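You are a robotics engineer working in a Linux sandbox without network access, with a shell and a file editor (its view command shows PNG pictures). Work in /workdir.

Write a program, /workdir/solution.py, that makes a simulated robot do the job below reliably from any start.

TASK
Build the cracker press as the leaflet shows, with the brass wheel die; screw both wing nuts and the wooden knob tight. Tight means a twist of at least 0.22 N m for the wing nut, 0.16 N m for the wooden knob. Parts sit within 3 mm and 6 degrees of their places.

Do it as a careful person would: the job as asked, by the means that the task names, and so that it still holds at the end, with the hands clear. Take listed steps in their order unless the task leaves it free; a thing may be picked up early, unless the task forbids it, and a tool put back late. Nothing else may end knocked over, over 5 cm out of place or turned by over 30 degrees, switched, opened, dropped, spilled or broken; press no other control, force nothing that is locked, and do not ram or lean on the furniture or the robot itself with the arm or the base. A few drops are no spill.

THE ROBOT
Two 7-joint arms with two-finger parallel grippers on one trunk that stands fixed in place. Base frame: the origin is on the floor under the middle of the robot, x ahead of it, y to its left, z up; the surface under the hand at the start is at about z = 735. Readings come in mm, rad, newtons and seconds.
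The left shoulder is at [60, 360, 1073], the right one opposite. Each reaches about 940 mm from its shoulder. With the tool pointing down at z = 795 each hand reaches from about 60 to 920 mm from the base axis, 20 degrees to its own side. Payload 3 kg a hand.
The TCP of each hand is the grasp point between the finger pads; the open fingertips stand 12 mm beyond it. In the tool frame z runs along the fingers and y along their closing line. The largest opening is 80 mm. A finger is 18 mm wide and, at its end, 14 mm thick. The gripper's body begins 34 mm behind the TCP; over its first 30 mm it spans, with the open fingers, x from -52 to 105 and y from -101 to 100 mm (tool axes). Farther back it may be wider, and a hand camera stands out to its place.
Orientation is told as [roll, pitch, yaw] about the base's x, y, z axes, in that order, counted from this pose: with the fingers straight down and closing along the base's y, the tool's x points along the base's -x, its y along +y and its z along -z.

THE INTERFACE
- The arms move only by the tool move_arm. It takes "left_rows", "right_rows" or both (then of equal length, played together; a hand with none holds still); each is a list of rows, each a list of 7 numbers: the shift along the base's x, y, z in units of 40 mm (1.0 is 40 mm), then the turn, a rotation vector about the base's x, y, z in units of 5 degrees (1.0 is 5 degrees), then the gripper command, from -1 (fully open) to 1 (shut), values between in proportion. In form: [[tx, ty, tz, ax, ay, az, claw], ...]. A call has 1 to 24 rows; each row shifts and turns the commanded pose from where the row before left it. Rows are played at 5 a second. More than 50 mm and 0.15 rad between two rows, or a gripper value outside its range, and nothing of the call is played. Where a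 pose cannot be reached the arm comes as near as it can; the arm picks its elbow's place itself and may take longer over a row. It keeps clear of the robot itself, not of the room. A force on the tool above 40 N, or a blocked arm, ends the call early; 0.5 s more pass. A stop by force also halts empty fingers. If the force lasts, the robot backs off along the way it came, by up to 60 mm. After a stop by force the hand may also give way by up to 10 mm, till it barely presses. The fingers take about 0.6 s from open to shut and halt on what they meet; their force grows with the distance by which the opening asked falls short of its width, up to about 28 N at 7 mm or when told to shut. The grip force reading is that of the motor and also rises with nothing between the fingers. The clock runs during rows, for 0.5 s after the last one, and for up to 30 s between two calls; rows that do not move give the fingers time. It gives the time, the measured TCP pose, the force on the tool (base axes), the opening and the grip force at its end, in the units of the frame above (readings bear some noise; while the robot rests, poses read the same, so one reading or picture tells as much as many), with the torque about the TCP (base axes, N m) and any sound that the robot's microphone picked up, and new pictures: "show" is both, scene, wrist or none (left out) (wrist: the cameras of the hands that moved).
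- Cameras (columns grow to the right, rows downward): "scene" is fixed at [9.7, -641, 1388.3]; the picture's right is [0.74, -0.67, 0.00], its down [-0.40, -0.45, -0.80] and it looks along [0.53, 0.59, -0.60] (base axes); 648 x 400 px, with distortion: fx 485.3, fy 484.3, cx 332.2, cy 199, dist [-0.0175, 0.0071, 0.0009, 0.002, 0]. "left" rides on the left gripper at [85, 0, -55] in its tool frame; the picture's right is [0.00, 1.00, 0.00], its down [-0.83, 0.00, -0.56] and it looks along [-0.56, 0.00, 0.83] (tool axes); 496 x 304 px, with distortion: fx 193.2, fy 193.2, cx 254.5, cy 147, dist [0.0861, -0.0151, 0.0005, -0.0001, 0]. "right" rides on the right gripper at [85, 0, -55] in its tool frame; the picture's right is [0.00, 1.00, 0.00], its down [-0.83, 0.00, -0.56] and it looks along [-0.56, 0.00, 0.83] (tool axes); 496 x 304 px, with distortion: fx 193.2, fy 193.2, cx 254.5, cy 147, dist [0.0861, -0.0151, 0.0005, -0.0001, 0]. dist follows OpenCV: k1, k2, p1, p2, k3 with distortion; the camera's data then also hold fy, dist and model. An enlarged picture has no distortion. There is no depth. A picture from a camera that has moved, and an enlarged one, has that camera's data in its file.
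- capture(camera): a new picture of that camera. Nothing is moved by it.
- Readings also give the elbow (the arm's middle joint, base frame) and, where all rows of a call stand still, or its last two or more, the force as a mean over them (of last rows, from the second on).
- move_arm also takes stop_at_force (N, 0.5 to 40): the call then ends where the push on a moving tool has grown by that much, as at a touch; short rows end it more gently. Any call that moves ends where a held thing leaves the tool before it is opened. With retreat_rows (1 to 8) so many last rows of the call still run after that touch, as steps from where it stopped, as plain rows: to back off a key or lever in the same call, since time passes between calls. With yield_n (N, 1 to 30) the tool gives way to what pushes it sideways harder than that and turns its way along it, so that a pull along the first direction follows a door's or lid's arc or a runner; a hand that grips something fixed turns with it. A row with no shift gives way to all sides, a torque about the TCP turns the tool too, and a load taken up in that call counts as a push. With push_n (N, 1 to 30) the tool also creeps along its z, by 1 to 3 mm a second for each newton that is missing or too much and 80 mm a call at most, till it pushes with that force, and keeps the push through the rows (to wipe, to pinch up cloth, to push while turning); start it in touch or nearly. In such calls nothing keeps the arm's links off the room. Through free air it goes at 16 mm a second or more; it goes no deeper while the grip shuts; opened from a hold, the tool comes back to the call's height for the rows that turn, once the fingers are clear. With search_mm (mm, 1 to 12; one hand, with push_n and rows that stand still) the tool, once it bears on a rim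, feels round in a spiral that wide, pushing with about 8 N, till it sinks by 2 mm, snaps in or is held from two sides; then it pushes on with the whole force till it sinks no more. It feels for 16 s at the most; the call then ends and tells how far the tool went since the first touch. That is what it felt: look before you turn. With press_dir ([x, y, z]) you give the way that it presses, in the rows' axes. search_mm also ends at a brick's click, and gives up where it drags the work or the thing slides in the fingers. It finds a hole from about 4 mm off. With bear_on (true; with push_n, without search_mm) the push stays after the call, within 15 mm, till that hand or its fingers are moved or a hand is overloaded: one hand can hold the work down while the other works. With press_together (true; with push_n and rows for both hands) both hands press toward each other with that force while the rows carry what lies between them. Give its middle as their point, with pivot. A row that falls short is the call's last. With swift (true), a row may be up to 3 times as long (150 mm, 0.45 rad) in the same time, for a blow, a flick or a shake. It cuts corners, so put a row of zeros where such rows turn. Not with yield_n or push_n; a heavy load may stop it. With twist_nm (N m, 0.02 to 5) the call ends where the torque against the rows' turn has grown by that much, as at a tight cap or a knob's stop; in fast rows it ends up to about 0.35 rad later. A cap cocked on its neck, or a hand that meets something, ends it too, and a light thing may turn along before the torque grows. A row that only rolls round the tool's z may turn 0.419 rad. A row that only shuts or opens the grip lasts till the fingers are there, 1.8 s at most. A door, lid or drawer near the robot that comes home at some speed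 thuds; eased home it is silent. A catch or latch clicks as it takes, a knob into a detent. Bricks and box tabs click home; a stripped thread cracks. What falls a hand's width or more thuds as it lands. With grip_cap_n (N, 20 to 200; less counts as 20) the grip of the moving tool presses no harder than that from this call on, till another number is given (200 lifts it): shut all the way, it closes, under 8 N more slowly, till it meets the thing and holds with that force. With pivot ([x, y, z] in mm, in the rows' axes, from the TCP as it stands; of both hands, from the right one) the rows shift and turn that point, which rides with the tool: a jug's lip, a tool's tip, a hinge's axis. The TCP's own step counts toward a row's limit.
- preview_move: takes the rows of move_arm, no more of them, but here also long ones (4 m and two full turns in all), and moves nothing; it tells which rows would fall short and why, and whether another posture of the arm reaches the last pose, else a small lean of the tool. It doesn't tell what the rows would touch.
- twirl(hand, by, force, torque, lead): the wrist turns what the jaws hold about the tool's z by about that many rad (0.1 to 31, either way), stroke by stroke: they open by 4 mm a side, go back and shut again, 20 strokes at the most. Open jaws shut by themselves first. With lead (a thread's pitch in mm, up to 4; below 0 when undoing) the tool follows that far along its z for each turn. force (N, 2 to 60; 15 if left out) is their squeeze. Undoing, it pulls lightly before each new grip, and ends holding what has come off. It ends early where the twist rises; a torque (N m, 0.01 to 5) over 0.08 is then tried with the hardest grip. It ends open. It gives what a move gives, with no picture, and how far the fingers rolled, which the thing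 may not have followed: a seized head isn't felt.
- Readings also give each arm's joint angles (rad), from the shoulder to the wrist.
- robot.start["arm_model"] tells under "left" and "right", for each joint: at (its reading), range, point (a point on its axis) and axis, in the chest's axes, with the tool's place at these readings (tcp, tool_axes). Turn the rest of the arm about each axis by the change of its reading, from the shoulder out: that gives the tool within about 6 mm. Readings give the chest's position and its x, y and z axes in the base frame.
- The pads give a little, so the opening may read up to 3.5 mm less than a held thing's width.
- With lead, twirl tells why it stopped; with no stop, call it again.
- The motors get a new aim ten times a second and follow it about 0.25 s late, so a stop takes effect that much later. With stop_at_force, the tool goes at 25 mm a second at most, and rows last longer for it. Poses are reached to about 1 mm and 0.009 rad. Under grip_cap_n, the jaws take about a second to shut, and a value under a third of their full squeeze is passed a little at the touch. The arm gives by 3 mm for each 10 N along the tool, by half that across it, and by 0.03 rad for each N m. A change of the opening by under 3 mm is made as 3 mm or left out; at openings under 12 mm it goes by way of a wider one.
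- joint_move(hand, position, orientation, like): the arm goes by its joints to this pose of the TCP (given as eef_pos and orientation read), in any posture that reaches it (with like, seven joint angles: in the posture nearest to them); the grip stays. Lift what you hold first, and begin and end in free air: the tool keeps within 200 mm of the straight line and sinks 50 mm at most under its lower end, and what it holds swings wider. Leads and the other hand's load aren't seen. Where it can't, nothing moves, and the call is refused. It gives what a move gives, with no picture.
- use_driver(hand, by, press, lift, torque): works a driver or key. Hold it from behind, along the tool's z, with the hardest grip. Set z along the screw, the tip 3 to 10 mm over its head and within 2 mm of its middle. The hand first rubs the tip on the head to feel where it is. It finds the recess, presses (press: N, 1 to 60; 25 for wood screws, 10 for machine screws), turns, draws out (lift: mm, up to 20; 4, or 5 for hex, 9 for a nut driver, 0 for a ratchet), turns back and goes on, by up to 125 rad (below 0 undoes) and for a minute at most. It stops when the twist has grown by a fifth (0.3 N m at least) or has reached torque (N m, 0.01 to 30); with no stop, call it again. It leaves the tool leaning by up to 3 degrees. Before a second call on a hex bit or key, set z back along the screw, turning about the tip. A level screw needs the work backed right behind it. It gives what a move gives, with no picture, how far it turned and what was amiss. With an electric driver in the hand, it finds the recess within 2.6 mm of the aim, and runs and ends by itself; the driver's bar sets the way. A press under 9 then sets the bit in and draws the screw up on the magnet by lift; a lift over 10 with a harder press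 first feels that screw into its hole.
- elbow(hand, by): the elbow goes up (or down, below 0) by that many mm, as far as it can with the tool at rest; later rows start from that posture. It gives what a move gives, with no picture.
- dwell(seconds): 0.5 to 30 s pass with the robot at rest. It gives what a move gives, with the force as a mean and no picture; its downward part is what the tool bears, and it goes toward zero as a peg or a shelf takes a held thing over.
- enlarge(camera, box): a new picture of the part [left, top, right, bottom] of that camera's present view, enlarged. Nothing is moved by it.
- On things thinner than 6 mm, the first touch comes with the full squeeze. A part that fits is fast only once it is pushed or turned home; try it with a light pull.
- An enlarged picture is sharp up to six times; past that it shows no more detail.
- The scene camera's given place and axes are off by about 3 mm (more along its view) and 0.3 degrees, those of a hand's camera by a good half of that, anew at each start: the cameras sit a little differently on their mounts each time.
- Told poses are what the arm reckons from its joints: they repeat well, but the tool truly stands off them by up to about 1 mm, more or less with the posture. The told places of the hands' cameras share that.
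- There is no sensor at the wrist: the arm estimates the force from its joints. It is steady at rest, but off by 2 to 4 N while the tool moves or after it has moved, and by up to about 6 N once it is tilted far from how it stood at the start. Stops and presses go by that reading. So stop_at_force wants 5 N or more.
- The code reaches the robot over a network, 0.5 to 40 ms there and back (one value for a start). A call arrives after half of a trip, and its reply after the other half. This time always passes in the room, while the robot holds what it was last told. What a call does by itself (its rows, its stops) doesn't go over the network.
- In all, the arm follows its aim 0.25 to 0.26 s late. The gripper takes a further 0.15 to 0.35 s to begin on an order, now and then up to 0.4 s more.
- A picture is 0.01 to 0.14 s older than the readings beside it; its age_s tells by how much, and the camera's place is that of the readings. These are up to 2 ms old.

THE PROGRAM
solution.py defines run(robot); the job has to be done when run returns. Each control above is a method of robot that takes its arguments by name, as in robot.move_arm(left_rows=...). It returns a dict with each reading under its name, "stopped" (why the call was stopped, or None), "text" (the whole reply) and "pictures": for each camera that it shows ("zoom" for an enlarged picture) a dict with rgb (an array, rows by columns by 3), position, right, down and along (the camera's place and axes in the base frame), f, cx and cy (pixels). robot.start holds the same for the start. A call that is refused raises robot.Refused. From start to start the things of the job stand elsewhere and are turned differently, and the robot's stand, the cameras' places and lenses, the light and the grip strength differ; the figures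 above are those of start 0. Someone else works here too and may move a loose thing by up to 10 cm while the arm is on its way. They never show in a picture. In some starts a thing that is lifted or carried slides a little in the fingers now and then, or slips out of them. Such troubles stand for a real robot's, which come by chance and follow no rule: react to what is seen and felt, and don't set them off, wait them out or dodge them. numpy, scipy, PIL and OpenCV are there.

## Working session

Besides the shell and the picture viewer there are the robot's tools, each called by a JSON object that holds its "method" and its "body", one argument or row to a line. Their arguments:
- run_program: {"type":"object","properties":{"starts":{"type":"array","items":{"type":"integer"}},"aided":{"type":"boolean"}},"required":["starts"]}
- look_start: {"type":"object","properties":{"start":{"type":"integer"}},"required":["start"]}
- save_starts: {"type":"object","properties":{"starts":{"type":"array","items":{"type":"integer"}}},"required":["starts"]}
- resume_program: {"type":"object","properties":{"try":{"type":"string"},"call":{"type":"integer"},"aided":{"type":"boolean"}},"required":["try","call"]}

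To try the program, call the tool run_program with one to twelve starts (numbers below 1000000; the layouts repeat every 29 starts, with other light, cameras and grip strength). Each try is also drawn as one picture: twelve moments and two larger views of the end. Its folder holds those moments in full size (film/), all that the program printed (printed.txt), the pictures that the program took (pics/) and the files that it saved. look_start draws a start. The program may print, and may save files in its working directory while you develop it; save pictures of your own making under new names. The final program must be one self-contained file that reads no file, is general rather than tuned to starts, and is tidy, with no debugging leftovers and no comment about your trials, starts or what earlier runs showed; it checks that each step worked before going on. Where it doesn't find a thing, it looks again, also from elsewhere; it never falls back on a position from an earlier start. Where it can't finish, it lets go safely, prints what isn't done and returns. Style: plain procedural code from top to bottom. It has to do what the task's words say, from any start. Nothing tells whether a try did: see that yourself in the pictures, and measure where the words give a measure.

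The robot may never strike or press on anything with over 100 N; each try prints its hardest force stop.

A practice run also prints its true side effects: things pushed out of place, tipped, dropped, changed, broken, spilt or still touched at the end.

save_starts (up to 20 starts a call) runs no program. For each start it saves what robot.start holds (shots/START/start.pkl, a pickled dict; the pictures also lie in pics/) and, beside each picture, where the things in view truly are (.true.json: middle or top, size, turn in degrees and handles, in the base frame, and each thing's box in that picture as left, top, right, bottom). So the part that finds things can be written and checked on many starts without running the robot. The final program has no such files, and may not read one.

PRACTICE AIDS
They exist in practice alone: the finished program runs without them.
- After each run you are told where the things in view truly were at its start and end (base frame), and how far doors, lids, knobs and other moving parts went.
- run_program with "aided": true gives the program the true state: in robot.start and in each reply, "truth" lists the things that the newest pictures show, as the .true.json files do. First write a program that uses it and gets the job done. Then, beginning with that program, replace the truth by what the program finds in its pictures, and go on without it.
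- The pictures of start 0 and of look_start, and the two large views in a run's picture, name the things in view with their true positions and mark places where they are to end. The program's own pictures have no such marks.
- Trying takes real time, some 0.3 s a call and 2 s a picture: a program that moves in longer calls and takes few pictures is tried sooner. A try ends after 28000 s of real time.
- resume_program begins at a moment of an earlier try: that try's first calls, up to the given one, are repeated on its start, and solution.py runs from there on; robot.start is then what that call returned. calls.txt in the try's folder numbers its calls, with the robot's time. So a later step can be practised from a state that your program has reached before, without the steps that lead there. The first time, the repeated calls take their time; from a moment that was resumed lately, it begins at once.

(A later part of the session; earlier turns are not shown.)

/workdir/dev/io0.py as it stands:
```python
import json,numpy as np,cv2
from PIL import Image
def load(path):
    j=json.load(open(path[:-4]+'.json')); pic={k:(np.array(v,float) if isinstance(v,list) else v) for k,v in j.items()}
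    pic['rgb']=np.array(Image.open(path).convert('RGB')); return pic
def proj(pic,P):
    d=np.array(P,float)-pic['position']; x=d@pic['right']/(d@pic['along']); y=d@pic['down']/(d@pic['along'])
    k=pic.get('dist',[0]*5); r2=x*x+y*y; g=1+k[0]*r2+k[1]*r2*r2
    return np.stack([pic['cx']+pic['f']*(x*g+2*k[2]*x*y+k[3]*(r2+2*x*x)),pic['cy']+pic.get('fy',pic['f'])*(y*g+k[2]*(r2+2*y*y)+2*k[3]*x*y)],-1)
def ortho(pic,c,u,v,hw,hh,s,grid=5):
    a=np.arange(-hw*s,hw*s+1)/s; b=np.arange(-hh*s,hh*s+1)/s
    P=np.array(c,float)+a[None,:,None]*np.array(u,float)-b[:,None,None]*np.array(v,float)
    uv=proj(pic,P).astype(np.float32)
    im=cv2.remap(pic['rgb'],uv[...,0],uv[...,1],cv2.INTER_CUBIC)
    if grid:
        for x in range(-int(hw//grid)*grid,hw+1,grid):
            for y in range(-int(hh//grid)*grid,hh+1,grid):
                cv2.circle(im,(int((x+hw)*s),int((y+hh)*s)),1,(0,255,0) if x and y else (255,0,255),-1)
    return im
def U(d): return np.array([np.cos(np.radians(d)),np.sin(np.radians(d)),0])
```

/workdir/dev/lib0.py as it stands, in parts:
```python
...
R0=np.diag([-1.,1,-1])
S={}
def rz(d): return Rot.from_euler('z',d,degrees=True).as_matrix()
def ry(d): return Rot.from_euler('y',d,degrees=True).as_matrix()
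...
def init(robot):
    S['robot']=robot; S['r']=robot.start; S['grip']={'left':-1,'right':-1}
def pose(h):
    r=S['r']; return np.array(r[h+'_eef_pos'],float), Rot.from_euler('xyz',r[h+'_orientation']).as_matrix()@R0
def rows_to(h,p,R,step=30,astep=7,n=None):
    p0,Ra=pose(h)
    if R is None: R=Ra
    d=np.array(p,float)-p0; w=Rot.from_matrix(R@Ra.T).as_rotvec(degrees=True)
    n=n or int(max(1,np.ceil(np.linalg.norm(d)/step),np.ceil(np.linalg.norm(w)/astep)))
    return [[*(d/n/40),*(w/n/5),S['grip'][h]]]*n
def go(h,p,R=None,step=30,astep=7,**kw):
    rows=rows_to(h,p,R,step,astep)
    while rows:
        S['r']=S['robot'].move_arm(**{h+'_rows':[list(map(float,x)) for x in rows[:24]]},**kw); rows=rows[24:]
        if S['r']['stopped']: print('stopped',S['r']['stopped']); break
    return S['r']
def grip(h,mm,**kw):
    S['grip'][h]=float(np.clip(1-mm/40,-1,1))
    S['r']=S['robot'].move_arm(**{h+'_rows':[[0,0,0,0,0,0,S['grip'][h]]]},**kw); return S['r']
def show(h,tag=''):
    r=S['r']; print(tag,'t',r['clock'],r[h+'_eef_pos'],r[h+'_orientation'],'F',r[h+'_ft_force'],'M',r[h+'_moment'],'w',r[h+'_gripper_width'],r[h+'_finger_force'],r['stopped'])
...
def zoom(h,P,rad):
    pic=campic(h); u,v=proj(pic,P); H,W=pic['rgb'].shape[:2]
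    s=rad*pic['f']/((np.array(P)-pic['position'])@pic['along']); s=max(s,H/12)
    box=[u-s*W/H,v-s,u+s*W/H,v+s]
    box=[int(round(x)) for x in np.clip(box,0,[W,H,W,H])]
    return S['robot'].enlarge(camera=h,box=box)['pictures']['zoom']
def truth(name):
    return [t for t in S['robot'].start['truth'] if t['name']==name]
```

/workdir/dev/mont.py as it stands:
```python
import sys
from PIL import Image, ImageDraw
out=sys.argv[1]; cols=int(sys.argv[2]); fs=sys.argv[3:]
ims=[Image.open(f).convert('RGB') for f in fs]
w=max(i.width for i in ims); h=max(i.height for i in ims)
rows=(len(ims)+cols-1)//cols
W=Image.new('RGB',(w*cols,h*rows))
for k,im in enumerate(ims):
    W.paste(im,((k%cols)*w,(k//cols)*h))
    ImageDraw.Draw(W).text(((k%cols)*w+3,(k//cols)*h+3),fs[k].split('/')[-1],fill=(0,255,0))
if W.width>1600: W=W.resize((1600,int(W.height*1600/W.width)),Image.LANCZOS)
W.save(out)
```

View /workdir/dev/m.png

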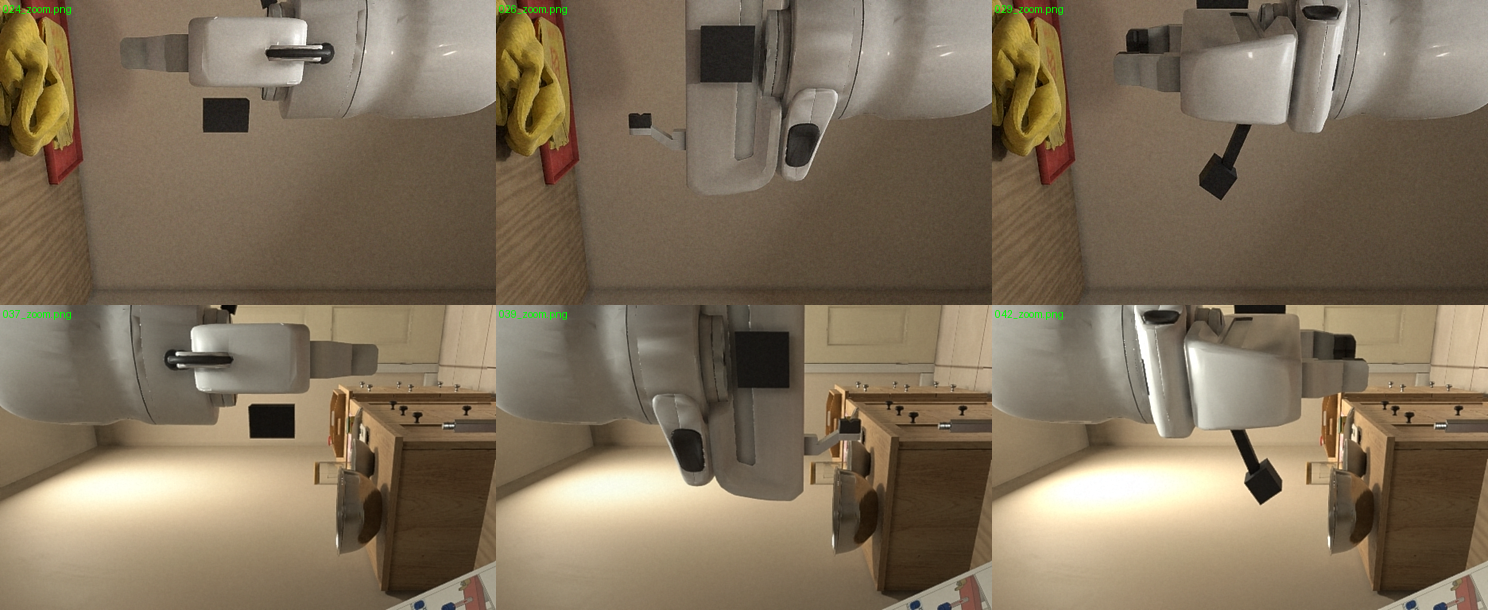

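```bash
cd /workdir/dev; cat > t.py <<'EOF'
from io0 import *
d='../runs/007_start0/pics/'
a=ortho(load(d+'024_zoom.png'),[560,180,1085],[1,0,0],[0,0,1],80,100,3,grid=10)
b=ortho(load(d+'028_zoom.png'),[560,150,1085],[1,0,0],[0,0,1],100,100,3,grid=10)
c=ortho(load(d+'029_zoom.png'),[560,150,1085],[1,0,0],[0,0,1],80,100,3,grid=10)
Image.fromarray(np.hstack([a,b,c])).save('m.png')
EOF
python3 t.py; cd ..
cat > dev/e4.py <<'EOF'
import os
def T(name,i=0): t=truth(name)[i]; return np.array(t['centre']),t['yaw']
def up(h,z): p,R=pose(h); go(h,[p[0],p[1],z],None)
def pick(h,c,z,yaw,w,opn):
    R=rz(yaw)@R0
    up(h,1000); S['grip'][h]=1-opn/40; go(h,[c[0],c[1],1000],R); go(h,[c[0],c[1],z+25],R); go(h,[c[0],c[1],z],R,step=5,stop_at_force=8); show(h,'at')
    grip(h,0); show(h,'shut'); up(h,1000); show(h,'lifted')
def place(h,c,z0,z1,yaw,opn,F=8):
    R=rz(yaw)@R0
    go(h,[c[0],c[1],pose(h)[0][2]],R); go(h,[c[0],c[1],z0],R); go(h,[c[0],c[1],z0],R); show(h,'over'); robot=S['robot']; robot.capture(camera=h)
    go(h,[c[0],c[1],z1],R,step=5,stop_at_force=F); show(h,'down')
    r=grip(h,opn); show(h,'open'); print([l for l in r['text'].split('\n') if 'sound' in l or 'heard' in l], [k for k in r if k not in robot.start])
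    up(h,1000); print([(k,S['r'][k]) for k in S['r'] if k not in robot.start])
def run(robot):
    init(robot); print(os.getcwd(), os.listdir('.'))
    go('right',[450,-400,1050],R0)
    b,by=T('press base'); by+=180; u=rz(by)@[1,0,0]
    for i in (0,1):
        c,_=T('short black spacer',i); pick('left',c,787-3,0,18,36)
        place('left',b+(56 if i else -56)*u,926+43+5,926-28,by-90,30)
    c,_=T('steel drip dish'); pick('left',c,741+18,0,57,76)
    place('left',b,960,750+18-2,by-35,68)
    c,y=T('die holder'); pick('left',c,774-2,y+90-35,58,76)
    up('left',1000)
    place('left',b,926+23+5,750+46+23-2,by-35-0,70) if 0 else None
    print([ (t['name'],t['centre'],t['tilt']) for t in robot.capture(camera='scene')['truth']])
EOF
sed -i "s/pick('left',c,774-2,y+90-35,58,76)/pick('left',c,774-2,y+35,58,76)/; s/place('left',b,926+23+5,750+46+23-2,by-35-0,70) if 0 else None/place('left',b,926+23+5,750+46+23-2,by+35,70)/" dev/e4.py
cat dev/lib0.py dev/e4.py > solution.py
```

```text
Traceback (most recent call last):
  File "/workdir/dev/t.py", line 4, in <module>
    b=ortho(load(d+'028_zoom.png'),[560,150,1085],[1,0,0],[0,0,1],100,100,3,grid=10)
            ~~~~^^^^^^^^^^^^^^^^^^
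  File "/workdir/dev/io0.py", line 4, in load
    j=json.load(open(path[:-4]+'.json')); pic={k:(np.array(v,float) if isinstance(v,list) else v) for k,v in j.items()}
                ~~~~^^^^^^^^^^^^^^^^^^^
FileNotFoundError: [Errno 2] No such file or directory: '../runs/007_start0/pics/028_zoom.json'
```

View /workdir/dev/m.png

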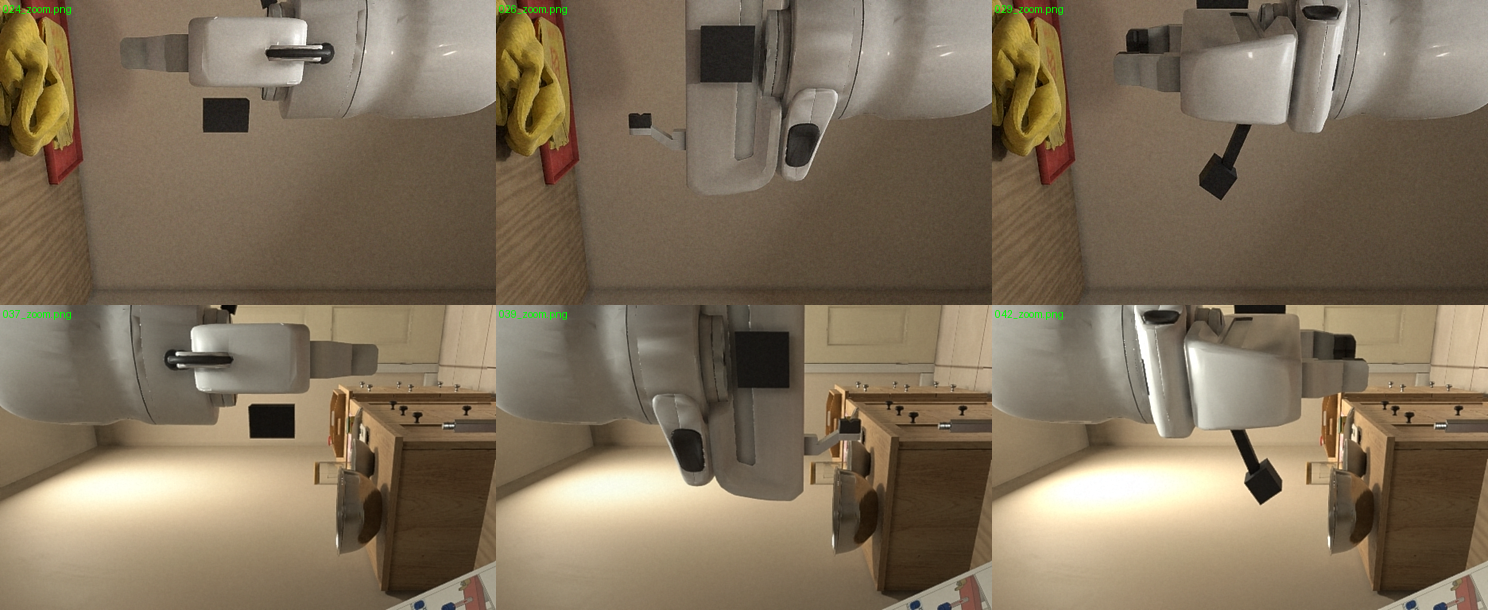

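{"method": "run_program", "body": {
  "starts": [0],
  "aided": true
}}

```text
start 0: the program ran to its end; ended at 99 s after 57 calls; force stops 0; side effects: none; picture: runs/008_start0/film.png
truly, at the start (base frame, mm): press base middle [538.0, -72.0, 830.0], turned -158.0 degrees; steel drip dish middle [539.0, 108.0, 750.0], turned -73.0 degrees; short black spacer middle [433.0, 117.0, 764.0], turned 180.0 degrees; long white spacer middle [598.0, 104.0, 786.0], turned -94.0 degrees; short black spacer middle [481.0, 228.0, 764.0], turned -152.0 degrees; long white spacer middle [658.0, 100.0, 786.0], turned -94.0 degrees; die holder middle [542.0, 229.0, 761.0], turned -94.0 degrees; red top plate middle [704.0, 224.0, 751.0], turned -83.0 degrees; brass wheel die middle [554.0, -361.0, 752.0], turned -89.0 degrees; press barrel middle [652.0, -284.0, 781.0], turned -89.0 degrees; plunger middle [622.0, -368.0, 811.0], turned -112.0 degrees; blue stop ring middle [477.0, -437.0, 748.0], turned -89.0 degrees; wing nut middle [515.0, -459.0, 749.0], turned 98.0 degrees; wing nut middle [476.0, -357.0, 751.0], turned -89.0 degrees; wooden knob middle [585.0, -447.0, 761.0], turned 83.0 degrees; press parts tray middle [559.0, 193.0, 747.0], turned -94.0 degrees
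truly, at the end (base frame, mm): press base middle [550.0, 226.0, 866.0], turned 161.0 degrees; steel drip dish middle [539.0, 108.0, 750.0], turned -73.0 degrees; short black spacer middle [497.0, 244.0, 812.0], turned 71.0 degrees; long white spacer middle [598.0, 104.0, 786.0], turned -94.0 degrees; short black spacer middle [603.0, 208.0, 812.0], turned 99.0 degrees; long white spacer middle [658.0, 100.0, 786.0], turned -94.0 degrees; die holder middle [543.0, 229.0, 761.0], turned -94.0 degrees; red top plate middle [704.0, 224.0, 751.0], turned -83.0 degrees; brass wheel die middle [554.0, -361.0, 752.0], turned -89.0 degrees; press barrel middle [652.0, -284.0, 781.0], turned -89.0 degrees; plunger middle [622.0, -368.0, 811.0], turned -112.0 degrees; blue stop ring middle [477.0, -437.0, 748.0], turned -89.0 degrees; wing nut middle [515.0, -459.0, 749.0], turned 98.0 degrees; wing nut middle [476.0, -357.0, 751.0], turned -89.0 degrees; wooden knob middle [585.0, -447.0, 761.0], turned 83.0 degrees; steel ribbon die middle [552.0, -283.0, 752.0], turned -89.0 degrees
2, 1.4] M [0.12, -0.16, 0.18] w 0.0 21.8 None
open t 69.3 [538.1, -71.5, 765.8] [-0.004, -0.004, -0.227] F [0.0, 0.6, 1.3] M [0.16, -0.17, 0.19] w 27.6 0.0 None
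[] ['left_mean force', 'right_mean force', "left joints allow a turn about the tool's z of"]
[("left joints allow a turn about the tool's z of", [4.712, -1.571])]
stopped stopped in row 7 (left hand): the arm was blocked (hand on something outside); the commanded pose is now the measured one
stopped stopped in row 2 (left hand): the force on the tool changed by as much as was asked; the commanded pose now lies on the row's line, as far along as the tool got
at t 79.1 [551.1, 226.2, 803.6] [0.006, -0.03, -1.014] F [-1.8, 2.6, 6.6] M [-0.55, 0.7, 0.03] w 27.6 0.0 stopped in row 2 (left hand): the force on the tool changed by as much as was asked; the commanded pose now lies on the row's line, as far along as the tool got
shut t 80.6 [551.6, 226.4, 803.9] [0.014, -0.023, -1.024] F [-0.7, 0.8, -0.3] M [0.03, -0.08, 0.16] w 0.0 20.8 None
lifted t 82.5 [551.0, 226.7, 999.2] [0.01, -0.023, -1.025] F [1.0, 0.7, -0.4] M [-0.02, 0.03, 0.17] w 0.0 21.6 None
over t 89.0 [538.3, -71.9, 954.0] [0.005, 0.002, 0.998] F [-0.3, 0.1, -0.7] M [0.01, -0.08, 0.23] w 0.0 21.1 None
down t 95.6 [538.1, -72.4, 817.0] [0.002, -0.009, 0.988] F [-0.2, 1.2, 1.2] M [-0.13, -0.08, 0.38] w 0.0 20.7 None
open t 96.9 [538.0, -72.5, 817.1] [0.002, -0.009, 0.988] F [-0.1, 1.1, 1.2] M [-0.13, -0.08, 0.39] w 70.1 0.0 None
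[] ['left_mean force', 'right_mean force', "left joints allow a turn about the tool's z of", 'hardest press of base, trunk or arm so far', 'stops so far']
[("left joints allow a turn about the tool's z of", [5.934, -0.349]), ('hardest press of base, trunk or arm so far', '69 N'), ('stops so far', 1)]
[('press base', [550.0, 226.0, 866.0], 0), ('steel drip dish', [539.0, 108.0, 750.0], 0), ('short black spacer', [497.0, 244.0, 812.0], 0), ('long white spacer', [598.0, 104.0, 786.0], 0), ('short black spacer', [603.0, 208.0, 812.0], 0), ('long white spacer', [658.0, 100.0, 786.0], 0), ('die holder', [543.0, 229.0, 761.0], 0), ('red top plate', [704.0, 224.0, 751.0], 15), ('brass wheel die', [554.0, -361.0, 752.0], 0), ('press barrel', [652.0, -284.0, 781.0], 0), ('plunger', [622.0, -368.0, 811.0], 0), ('blue stop ring', [477.0, -437.0, 748.0], 0), ('wing nut', [515.0, -459.0, 749.0], 90), ('wing nut', [476.0, -357.0, 751.0], 0), ('wooden knob', [585.0, -447.0, 761.0], 0), ('steel ribbon die', [552.0, -283.0, 752.0], 0)]
```

```bash
cd /workdir; d=$(ls -d runs/* | tail -1); head -c 3000 $d/printed.txt
```

```text
/workdir/runs/008_start0 ['.link', 'solution.py', 'printed.txt', 'pics']
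at t 7.6 [432.9, 117.1, 783.8] [0.005, 0.006, -0.007] F [0.8, 0.7, 0.3] M [0.04, 0.1, 0.1] w 35.8 0.0 None
shut t 8.7 [432.9, 117.1, 783.8] [0.005, 0.006, -0.007] F [0.7, 0.9, 0.2] M [0.01, 0.1, 0.11] w 17.3 27.5 None
lifted t 10.8 [432.7, 117.2, 999.5] [0.005, 0.007, -0.007] F [0.1, -0.2, -1.5] M [-0.04, -0.03, 0.12] w 17.3 28.0 None
over t 14.7 [486.3, -92.7, 973.9] [0.0, 0.0, -1.187] F [-0.6, 0.3, -0.6] M [0.03, -0.05, 0.28] w 17.3 28.2 None
down t 18.4 [486.3, -92.5, 898.4] [0.0, 0.0, -1.187] F [0.0, 1.4, 0.0] M [-0.13, 0.03, 0.18] w 17.3 27.8 None
open t 19.6 [486.3, -92.6, 898.4] [0.0, 0.0, -1.187] F [0.0, 1.2, 0.1] M [-0.14, 0.03, 0.18] w 30.5 0.0 None
['heard: thud'] ['left_mean force', 'right_mean force', "left joints allow a turn about the tool's z of", 'heard']
[("left joints allow a turn about the tool's z of", [3.84, -2.443])]
at t 28.1 [481.5, 228.1, 783.6] [-0.002, 0.0, 0.006] F [0.1, 0.4, 0.8] M [-0.01, 0.12, 0.18] w 36.5 0.0 None
shut t 29.4 [481.6, 228.1, 783.7] [-0.002, 0.0, 0.006] F [0.1, 0.5, 0.7] M [-0.01, 0.11, 0.18] w 17.3 28.5 None
lifted t 31.5 [480.8, 228.6, 1000.3] [-0.002, 0.002, 0.006] F [0.3, -0.1, -1.0] M [0.12, 0.08, 0.22] w 17.3 27.3 None
over t 35.6 [589.7, -51.2, 973.7] [0.0, 0.005, -1.187] F [-1.0, 0.0, -0.5] M [0.04, -0.08, 0.07] w 17.3 27.7 None
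down t 39.4 [590.2, -50.8, 898.1] [0.003, -0.002, -1.187] F [1.4, 0.3, -0.5] M [0.03, 0.02, 0.29] w 17.3 28.1 None
open t 40.5 [590.2, -50.8, 898.1] [-0.003, -0.005, -1.186] F [0.9, -0.1, -0.2] M [0.05, -0.02, 0.25] w 30.5 0.0 None
['heard: thud'] ['left_mean force', 'right_mean force', "left joints allow a turn about the tool's z of", 'heard']
[("left joints allow a turn about the tool's z of", [3.491, -2.618])]
stopped stopped in row 2 (left hand): the force on the tool changed by as much as was asked; the commanded pose now lies on the row's line, as far along as the tool got
at t 48.1 [540.7, 107.4, 785.9] [0.002, -0.012, -0.005] F [-0.6, -0.1, 4.0] M [-0.06, -0.23, 0.13] w 75.6 0.0 stopped in row 2 (left hand): the force on the tool changed by as much as was asked; the commanded pose now lies on the row's line, as far along as the tool got
shut t 49.6 [539.1, 108.0, 785.9] [0.0, -0.009, 0.004] F [-0.2, -0.6, 2.6] M [-0.05, -0.19, 0.12] w 0.0 21.5 None
lifted t 51.7 [538.8, 107.8, 999.6] [0.0, -0.003, 0.003] F [0.2, 0.7, -1.0] M [-0.07, -0.1, 0.22] w 0.0 21.8 None
over t 55.0 [538.0, -72.0, 960.2] [0.0, 0.002, -0.225] F [-0.9, 0.0, -0.3] M [-0.01, -0.17, 0.29] w 0.0 21.9 None
down t 63.8 [537.8, -72.1, 765.6] [0.0, 0.002, -0.225] F [-0.3, 0.2, 1.4] M [0.12, -0.16, 0.18] w 0.0 21.8 None
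open t 69.3 [538.1, -71.5, 765.8] [-0.004, -0.004, -0.227] F [0.0, 0.6, 1.3] M [0.16, -0.17, 0.19] w 27.6 0.0 None
[] ['left_mean force', 'right_mean force', "left joints allow a turn about the tool's z of"]
[("left joints allow a turn about the tool's z of", [4.712, -1.571])]
stopped stopped in row 7 (left ha
```

```bash
cd /workdir
cd dev; cat > t.py <<'EOF'
from io0 import *
import pickle
from scipy.spatial.transform import Rotation as Rot
R0=np.diag([-1.,1,-1])
for s in range(20):
    st=pickle.load(open(f'../shots/{s}/start.pkl','rb')); o=[]
    for h in ('left','right'):
        p=st['pictures'][h]; R=Rot.from_euler('xyz',st[h+'_orientation']).as_matrix()@R0
        o+= [np.round(R.T@(p['position']-st[h+'_eef_pos']),1), np.round(R.T@p['along'],2),p['f'],p['rgb'].shape[:2],np.round(st[h+'_eef_pos'])]
    print(s,*o,st['pictures']['scene']['rgb'].shape[:2], np.round(p.get('dist',[0])[:1],2))
print(st['chest position'],st['arm_model']['left']['point'][0])
d='../runs/007_start0/pics/'
import glob
f=sorted(glob.glob(d+'*zoom.png'))
a=ortho(load(f[0]),[560,182,1085],[1,0,0],[0,0,1],80,100,3,grid=10)
b=ortho(load(f[1]),[560,150,1085],[1,0,0],[0,0,1],100,100,3,grid=10)
c=ortho(load(f[2]),[560,150,1085],[1,0,0],[0,0,1],80,100,3,grid=10)
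Image.fromarray(np.hstack([a,b,c])).save('m.png')
EOF
python3 t.py
```

```text
0 [ 85.8   0.  -55. ] [-0.56 -0.    0.83] 193.2 (304, 496) [ 552.  159. 1041.] [ 84.8  -1.  -53.7] [-0.56 -0.    0.83] 193.2 (304, 496) [ 512. -272. 1090.] (400, 648) [0.09]
1 [ 85.4   0.2 -54.9] [-0.56  0.    0.83] 193.2 (304, 496) [ 665.  154. 1092.] [ 85.   -0.8 -54.3] [-0.56  0.    0.83] 193.2 (304, 496) [ 587. -327. 1040.] (400, 648) [0.09]
2 [ 85.5   0.  -55. ] [-0.56  0.    0.83] 193.2 (304, 496) [ 494.  201. 1024.] [ 85.   -0.9 -54. ] [-0.56 -0.    0.83] 193.2 (304, 496) [ 507. -329. 1016.] (400, 648) [0.09]
3 [ 85.6   0.6 -54.8] [-0.56 -0.    0.83] 193.2 (304, 496) [ 563.  197. 1078.] [ 85.2  -0.9 -54.2] [-0.56  0.    0.83] 193.2 (304, 496) [ 508. -189. 1016.] (400, 648) [0.09]
4 [ 84.8   0.4 -55. ] [-0.56  0.    0.83] 193.2 (304, 496) [ 547.  356. 1056.] [ 85.3   0.4 -53.9] [-0.56 -0.    0.83] 193.2 (304, 496) [ 592. -136. 1085.] (400, 648) [0.09]
5 [ 85.1   0.6 -54.9] [-0.56 -0.    0.83] 193.2 (304, 496) [ 515.  250. 1020.] [ 86.   -0.1 -53.7] [-0.56 -0.    0.83] 193.2 (304, 496) [ 650. -168. 1047.] (400, 648) [0.09]
6 [ 85.3   0.  -55.1] [-0.56  0.    0.83] 193.2 (304, 496) [ 658.  220. 1024.] [ 84.9  -0.5 -54.1] [-0.56  0.    0.83] 193.2 (304, 496) [ 524. -269.  986.] (400, 648) [0.09]
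7 [ 84.7  -0.4 -55.1] [-0.56 -0.    0.83] 193.2 (304, 496) [ 638.  131. 1072.] [ 84.6   0.2 -54.1] [-0.56 -0.    0.83] 193.2 (304, 496) [ 490. -290. 1076.] (400, 648) [0.09]
8 [ 85.6   0.  -54.8] [-0.56  0.    0.83] 193.2 (304, 496) [ 601.  230. 1076.] [ 85.   -0.6 -53.7] [-0.56 -0.    0.83] 193.2 (304, 496) [ 602. -190.  998.] (400, 648) [0.09]
9 [ 85.1  -0.2 -54.7] [-0.56  0.    0.83] 193.2 (304, 496) [ 527.  365. 1064.] [ 84.9   0.5 -53.9] [-0.56  0.    0.83] 193.2 (304, 496) [ 572. -150. 1083.] (400, 648) [0.09]
10 [ 85.3   0.5 -55. ] [-0.56 -0.    0.83] 193.2 (304, 496) [ 517.  215. 1075.] [ 85.6  -0.4 -53.7] [-0.56 -0.    0.83] 193.2 (304, 496) [ 642. -249. 1000.] (400, 648) [0.09]
11 [ 85.6  -0.6 -54.7] [-0.56  0.    0.83] 193.2 (304, 496) [ 549.  219. 1057.] [ 84.5  -0.4 -53.7] [-0.56  0.    0.83] 193.2 (304, 496) [ 567. -191. 1001.] (400, 648) [0.09]
12 [ 85.3   0.6 -55.2] [-0.56 -0.    0.83] 193.2 (304, 496) [543. 281. 990.] [ 85.7  -0.5 -54. ] [-0.56 -0.    0.83] 193.2 (304, 496) [ 498. -215. 1025.] (400, 648) [0.09]
13 [ 84.5   0.1 -55. ] [-0.56  0.    0.83] 193.2 (304, 496) [ 518.  287. 1089.] [ 85.3   0.7 -53.7] [-0.56  0.    0.83] 193.2 (304, 496) [ 497. -140. 1026.] (400, 648) [0.09]
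14 [ 85.7   0.4 -54.8] [-0.56  0.    0.83] 193.2 (304, 496) [ 596.  190. 1048.] [ 85.1  -0.9 -53.4] [-0.56  0.    0.83] 193.2 (304, 496) [ 527. -268. 1018.] (400, 648) [0.09]
15 [ 84.9   0.6 -55. ] [-0.56  0.    0.83] 193.2 (304, 496) [ 507.  240. 1084.] [ 85.4  -0.2 -54.2] [-0.56  0.    0.83] 193.2 (304, 496) [ 571. -233. 1020.] (400, 648) [0.09]
16 [ 85.5  -0.9 -54.8] [-0.56 -0.    0.83] 193.2 (304, 496) [ 461.  248. 1010.] [ 84.   -0.4 -54. ] [-0.56 -0.    0.83] 193.2 (304, 496) [ 508. -224. 1060.] (400, 648) [0.09]
17 [ 85.6   0.6 -54.6] [-0.56 -0.    0.83] 193.2 (304, 496) [442. 266. 986.] [ 85.3  -0.8 -54. ] [-0.56 -0.    0.83] 193.2 (304, 496) [ 526. -216. 1029.] (400, 648) [0.09]
18 [ 84.7   0.  -54.9] [-0.56  0.    0.83] 193.2 (304, 496) [ 602.  314. 1074.] [ 85.3   0.2 -54.3] [-0.56  0.    0.83] 193.2 (304, 496) [ 584. -239. 1063.] (400, 648) [0.09]
19 [ 85.5  -0.5 -55.4] [-0.56  0.    0.83] 193.2 (304, 496) [ 577.  299. 1069.] [ 84.3   0.  -54.2] [-0.56  0.    0.83] 193.2 (304, 496) [ 521. -136. 1072.] (400, 648) [0.09]
[-0.0, 0.0, 1073.1] [60.0, 360.0, 0.0]
```

View /workdir/dev/m.png

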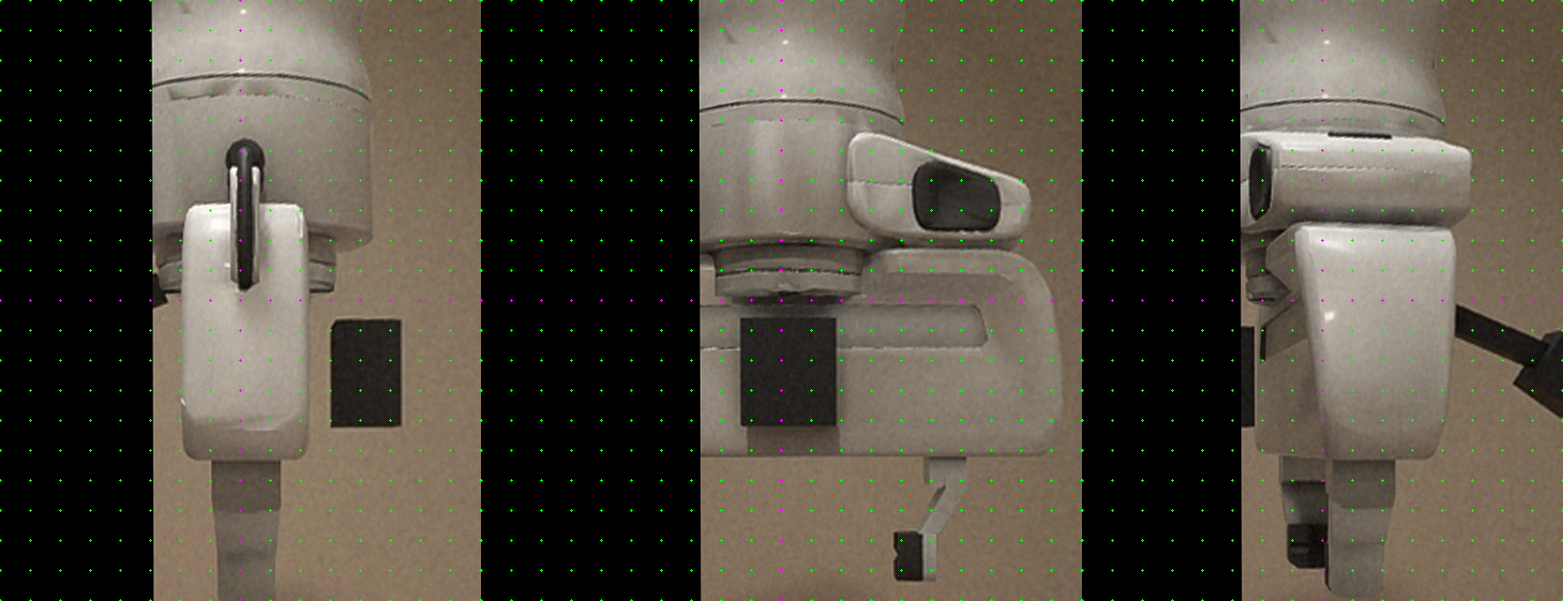

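```bash
cd /workdir; cat > dev/e5.py <<'EOF'
def run(robot):
    init(robot); log=[]
    def keep(tag,h,r,key):
        pic=r['pictures'][key]; log.append(dict(tag=tag,hand=h,pic=pic,pos=S['r'][h+'_eef_pos'],ori=S['r'][h+'_orientation'],w=S['r'][h+'_gripper_width'],truth=r.get('truth')))
    for k,(x,y,t) in enumerate([(470,190,15),(720,190,12),(700,400,12),(470,400,15)]):
        R=ry(t)@R0
        a=rows_to('left',[x,y,1030],R,45); b=rows_to('right',[x,-y,1030],R,45); n=max(len(a),len(b))
        a=rows_to('left',[x,y,1030],R,n=n); b=rows_to('right',[x,-y,1030],R,n=n)
        S['r']=r=robot.move_arm(left_rows=[list(map(float,q)) for q in a],right_rows=[list(map(float,q)) for q in b],show='wrist')
        if r['stopped']: print(r['stopped'])
        for h in ('left','right'):
            keep('wide%d'%k,h,r,h)
            if k<2:
                for box in ([40,0,290,200],[206,0,456,200]): keep('half%d'%k,h,robot.enlarge(camera=h,box=box),'zoom')
            if k==0: keep('fingers',h,robot.enlarge(camera=h,box=[100,150,410,304]),'zoom')
    pickle.dump((log,robot.start['truth']),open('log.pkl','wb'))
EOF
cat dev/lib0.py dev/e5.py > solution.py
```

```text
(no output)
```

{"method": "run_program", "body": {
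  "starts": [2,5,7,12],
  "aided": true
}}

```text
start 2: the program ran to its end; ended at 7 s after 14 calls; force stops 0; side effects: none; picture: runs/009_start2/film.png
truly, at the start (base frame, mm): press base middle [701.0, -72.0, 830.0], turned 168.0 degrees; steel drip dish middle [623.0, 99.0, 750.0], turned -88.0 degrees; short black spacer middle [581.0, 284.0, 764.0], turned -13.0 degrees; long white spacer middle [753.0, 93.0, 786.0], turned -88.0 degrees; short black spacer middle [774.0, 217.0, 764.0], turned 104.0 degrees; long white spacer middle [813.0, 95.0, 786.0], turned -88.0 degrees; die holder middle [684.0, 211.0, 761.0], turned -88.0 degrees; red top plate middle [879.0, 213.0, 747.0], turned -51.0 degrees; brass wheel die middle [661.0, -375.0, 752.0], turned -82.0 degrees; press barrel middle [730.0, -305.0, 781.0], turned -178.0 degrees; plunger middle [724.0, -396.0, 811.0], turned 108.0 degrees; blue stop ring middle [595.0, -461.0, 748.0], turned -82.0 degrees; wing nut middle [546.0, -226.0, 743.0], turned 115.0 degrees; wing nut middle [583.0, -382.0, 751.0], turned -82.0 degrees; wooden knob middle [708.0, -477.0, 761.0], turned 96.0 degrees; steel ribbon die middle [649.0, -298.0, 752.0], turned -82.0 degrees
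truly, at the end (base frame, mm): press base middle [701.0, -72.0, 830.0], turned 168.0 degrees; steel drip dish middle [623.0, 99.0, 750.0], turned -88.0 degrees; short black spacer middle [581.0, 284.0, 764.0], turned -13.0 degrees; long white spacer middle [753.0, 93.0, 786.0], turned -88.0 degrees; short black spacer middle [774.0, 217.0, 764.0], turned 104.0 degrees; long white spacer middle [813.0, 95.0, 786.0], turned -88.0 degrees; die holder middle [684.0, 211.0, 761.0], turned -88.0 degrees; red top plate middle [879.0, 213.0, 747.0], turned -51.0 degrees; brass wheel die middle [661.0, -375.0, 752.0], turned -82.0 degrees; press barrel middle [730.0, -305.0, 781.0], turned -178.0 degrees; plunger middle [724.0, -396.0, 811.0], turned 108.0 degrees; blue stop ring middle [595.0, -461.0, 748.0], turned -82.0 degrees; wing nut middle [546.0, -226.0, 743.0], turned 115.0 degrees; wing nut middle [583.0, -382.0, 751.0], turned -82.0 degrees; wooden knob middle [708.0, -477.0, 761.0], turned 96.0 degrees; steel ribbon die middle [649.0, -298.0, 752.0], turned -82.0 degrees

start 5: the program ran to its end; ended at 10 s after 14 calls; force stops 0; side effects: none; picture: runs/009_start5/film.png
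truly, at the start (base frame, mm): press base middle [587.0, 99.0, 830.0], turned -148.0 degrees; steel drip dish middle [579.0, 259.0, 750.0], turned -53.0 degrees; short black spacer middle [445.0, 448.0, 758.0], turned -88.0 degrees; long white spacer middle [650.0, 255.0, 786.0], turned -90.0 degrees; short black spacer middle [515.0, 256.0, 764.0], turned 71.0 degrees; long white spacer middle [710.0, 255.0, 786.0], turned -90.0 degrees; die holder middle [784.0, 368.0, 753.0], turned 112.0 degrees; red top plate middle [685.0, 375.0, 755.0], turned -90.0 degrees; brass wheel die middle [547.0, -231.0, 752.0], turned -111.0 degrees; press barrel middle [667.0, -197.0, 781.0], turned -111.0 degrees; plunger middle [609.0, -256.0, 811.0], turned -24.0 degrees; blue stop ring middle [475.0, -160.0, 748.0], turned -66.0 degrees; wing nut middle [491.0, -90.0, 749.0], turned 65.0 degrees; wing nut middle [607.0, -328.0, 749.0], turned -145.0 degrees; wooden knob middle [506.0, -299.0, 761.0], turned -114.0 degrees; steel ribbon die middle [575.0, -158.0, 752.0], turned -111.0 degrees
truly, at the end (base frame, mm): press base middle [587.0, 99.0, 830.0], turned -148.0 degrees; steel drip dish middle [579.0, 259.0, 750.0], turned -53.0 degrees; short black spacer middle [445.0, 448.0, 758.0], turned -88.0 degrees; long white spacer middle [650.0, 255.0, 786.0], turned -90.0 degrees; short black spacer middle [515.0, 256.0, 764.0], turned 71.0 degrees; long white spacer middle [710.0, 255.0, 786.0], turned -90.0 degrees; die holder middle [784.0, 368.0, 753.0], turned 112.0 degrees; red top plate middle [685.0, 375.0, 755.0], turned -90.0 degrees; brass wheel die middle [547.0, -231.0, 752.0], turned -111.0 degrees; press barrel middle [667.0, -197.0, 781.0], turned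 -111.0 degrees; plunger middle [609.0, -256.0, 811.0], turned -24.0 degrees; blue stop ring middle [475.0, -160.0, 748.0], turned -66.0 degrees; wing nut middle [491.0, -90.0, 749.0], turned 65.0 degrees; wing nut middle [607.0, -328.0, 749.0], turned -145.0 degrees; wooden knob middle [506.0, -299.0, 761.0], turned -114.0 degrees; press parts tray middle [605.0, 340.0, 747.0], turned -90.0 degrees

start 7: the program ran to its end; ended at 9 s after 14 calls; force stops 0; side effects: none; picture: runs/009_start7/film.png
truly, at the start (base frame, mm): press base middle [678.0, -113.0, 830.0], turned 59.0 degrees; steel drip dish middle [570.0, 115.0, 750.0], turned -90.0 degrees; short black spacer middle [501.0, 187.0, 758.0], turned 34.0 degrees; long white spacer middle [700.0, 105.0, 786.0], turned -90.0 degrees; short black spacer middle [637.0, 134.0, 764.0], turned 65.0 degrees; long white spacer middle [760.0, 105.0, 786.0], turned -90.0 degrees; die holder middle [654.0, 233.0, 759.0], turned -47.0 degrees; red top plate middle [842.0, 193.0, 747.0], turned -13.0 degrees; brass wheel die middle [586.0, -386.0, 752.0], turned -102.0 degrees; press barrel middle [651.0, -474.0, 781.0], turned -156.0 degrees; plunger middle [728.0, -340.0, 811.0], turned 126.0 degrees; blue stop ring middle [523.0, -451.0, 748.0], turned -176.0 degrees; wing nut middle [500.0, -308.0, 749.0], turned -85.0 degrees; wing nut middle [514.0, -391.0, 749.0], turned -79.0 degrees; wooden knob middle [579.0, -465.0, 761.0], turned -102.0 degrees; press parts tray middle [655.0, 190.0, 747.0], turned -90.0 degrees
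truly, at the end (base frame, mm): press base middle [678.0, -113.0, 830.0], turned 59.0 degrees; steel drip dish middle [570.0, 115.0, 750.0], turned -90.0 degrees; short black spacer middle [501.0, 187.0, 758.0], turned 34.0 degrees; long white spacer middle [700.0, 105.0, 786.0], turned -90.0 degrees; short black spacer middle [637.0, 134.0, 764.0], turned 65.0 degrees; long white spacer middle [760.0, 105.0, 786.0], turned -90.0 degrees; die holder middle [654.0, 233.0, 759.0], turned -47.0 degrees; red top plate middle [842.0, 193.0, 747.0], turned -13.0 degrees; brass wheel die middle [586.0, -386.0, 752.0], turned -102.0 degrees; press barrel middle [651.0, -474.0, 781.0], turned -156.0 degrees; plunger middle [728.0, -340.0, 811.0], turned 126.0 degrees; blue stop ring middle [523.0, -451.0, 748.0], turned -176.0 degrees; wing nut middle [500.0, -308.0, 749.0], turned -85.0 degrees; wing nut middle [514.0, -391.0, 749.0], turned -79.0 degrees; wooden knob middle [579.0, -465.0, 761.0], turned -102.0 degrees; steel ribbon die middle [603.0, -310.0, 752.0], turned -102.0 degrees

start 12: the program ran to its end; ended at 9 s after 14 calls; force stops 0; side effects: none; picture: runs/009_start12/film.png
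truly, at the start (base frame, mm): press base middle [719.0, 58.0, 830.0], turned 152.0 degrees; steel drip dish middle [589.0, 306.0, 750.0], turned 39.0 degrees; short black spacer middle [615.0, 406.0, 764.0], turned 8.0 degrees; long white spacer middle [733.0, 259.0, 786.0], turned -94.0 degrees; short black spacer middle [876.0, 340.0, 758.0], turned 150.0 degrees; long white spacer middle [793.0, 255.0, 786.0], turned -94.0 degrees; die holder middle [678.0, 384.0, 761.0], turned -94.0 degrees; red top plate middle [760.0, 354.0, 755.0], turned 87.0 degrees; brass wheel die middle [688.0, -197.0, 752.0], turned -93.0 degrees; press barrel middle [764.0, -265.0, 781.0], turned -5.0 degrees; plunger middle [604.0, -155.0, 811.0], turned 73.0 degrees; blue stop ring middle [589.0, -226.0, 748.0], turned 116.0 degrees; wing nut middle [743.0, -181.0, 749.0], turned 86.0 degrees; wing nut middle [628.0, -87.0, 749.0], turned -58.0 degrees; wooden knob middle [836.0, -129.0, 761.0], turned 95.0 degrees; press parts tray middle [695.0, 348.0, 747.0], turned -94.0 degrees
truly, at the end (base frame, mm): press base middle [719.0, 58.0, 830.0], turned 152.0 degrees; steel drip dish middle [589.0, 306.0, 750.0], turned 39.0 degrees; short black spacer middle [615.0, 406.0, 764.0], turned 8.0 degrees; long white spacer middle [733.0, 259.0, 786.0], turned -94.0 degrees; short black spacer middle [876.0, 340.0, 758.0], turned 150.0 degrees; long white spacer middle [793.0, 255.0, 786.0], turned -94.0 degrees; die holder middle [678.0, 384.0, 761.0], turned -94.0 degrees; red top plate middle [760.0, 354.0, 755.0], turned 87.0 degrees; brass wheel die middle [688.0, -197.0, 752.0], turned -93.0 degrees; press barrel middle [764.0, -265.0, 781.0], turned -5.0 degrees; plunger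 middle [604.0, -155.0, 811.0], turned 73.0 degrees; blue stop ring middle [589.0, -226.0, 748.0], turned 116.0 degrees; wing nut middle [743.0, -181.0, 749.0], turned 86.0 degrees; wing nut middle [628.0, -87.0, 749.0], turned -58.0 degrees; wooden knob middle [836.0, -129.0, 761.0], turned 95.0 degrees; press parts tray middle [695.0, 348.0, 747.0], turned -94.0 degrees
```

```bash
cd /workdir; ls -ld --time-style=full-iso runs/* | tail -4; for d in $(ls -d runs/* | tail -4); do ls -l --time-style=full-iso $d/solution.py $d/log.pkl; done; d=$(ls -d runs/* | tail -1);  python3 dev/mont.py dev/m.png 3 $(ls $d/pics/*.png | tail -n +4 | head -15)
```

```text
drwxr-xr-x 4 agent agent 4096 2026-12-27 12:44:55.707445189 +0000 runs/009_start12
drwxr-xr-x 4 agent agent 4096 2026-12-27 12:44:55.499445181 +0000 runs/009_start2
drwxr-xr-x 4 agent agent 4096 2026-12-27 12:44:54.211445129 +0000 runs/009_start5
drwxr-xr-x 4 agent agent 4096 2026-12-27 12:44:54.791445152 +0000 runs/009_start7
-rw-r--r-- 1 agent agent 8200670 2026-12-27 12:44:49.155444924 +0000 runs/009_start12/log.pkl
-rw-r--r-- 1 agent agent    3527 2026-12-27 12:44:28.979752669 +0000 runs/009_start12/solution.py
-rw-r--r-- 1 agent agent 8200673 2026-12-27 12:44:48.959444917 +0000 runs/009_start2/log.pkl
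-rw-r--r-- 1 agent agent    3527 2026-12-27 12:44:28.988504837 +0000 runs/009_start2/solution.py
-rw-r--r-- 1 agent agent 8200686 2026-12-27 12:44:46.595444821 +0000 runs/009_start5/log.pkl
-rw-r--r-- 1 agent agent    3527 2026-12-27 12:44:26.181108126 +0000 runs/009_start5/solution.py
-rw-r--r-- 1 agent agent 8200713 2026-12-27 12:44:48.491444898 +0000 runs/009_start7/log.pkl
-rw-r--r-- 1 agent agent    3527 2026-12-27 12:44:27.416430788 +0000 runs/009_start7/solution.py
```

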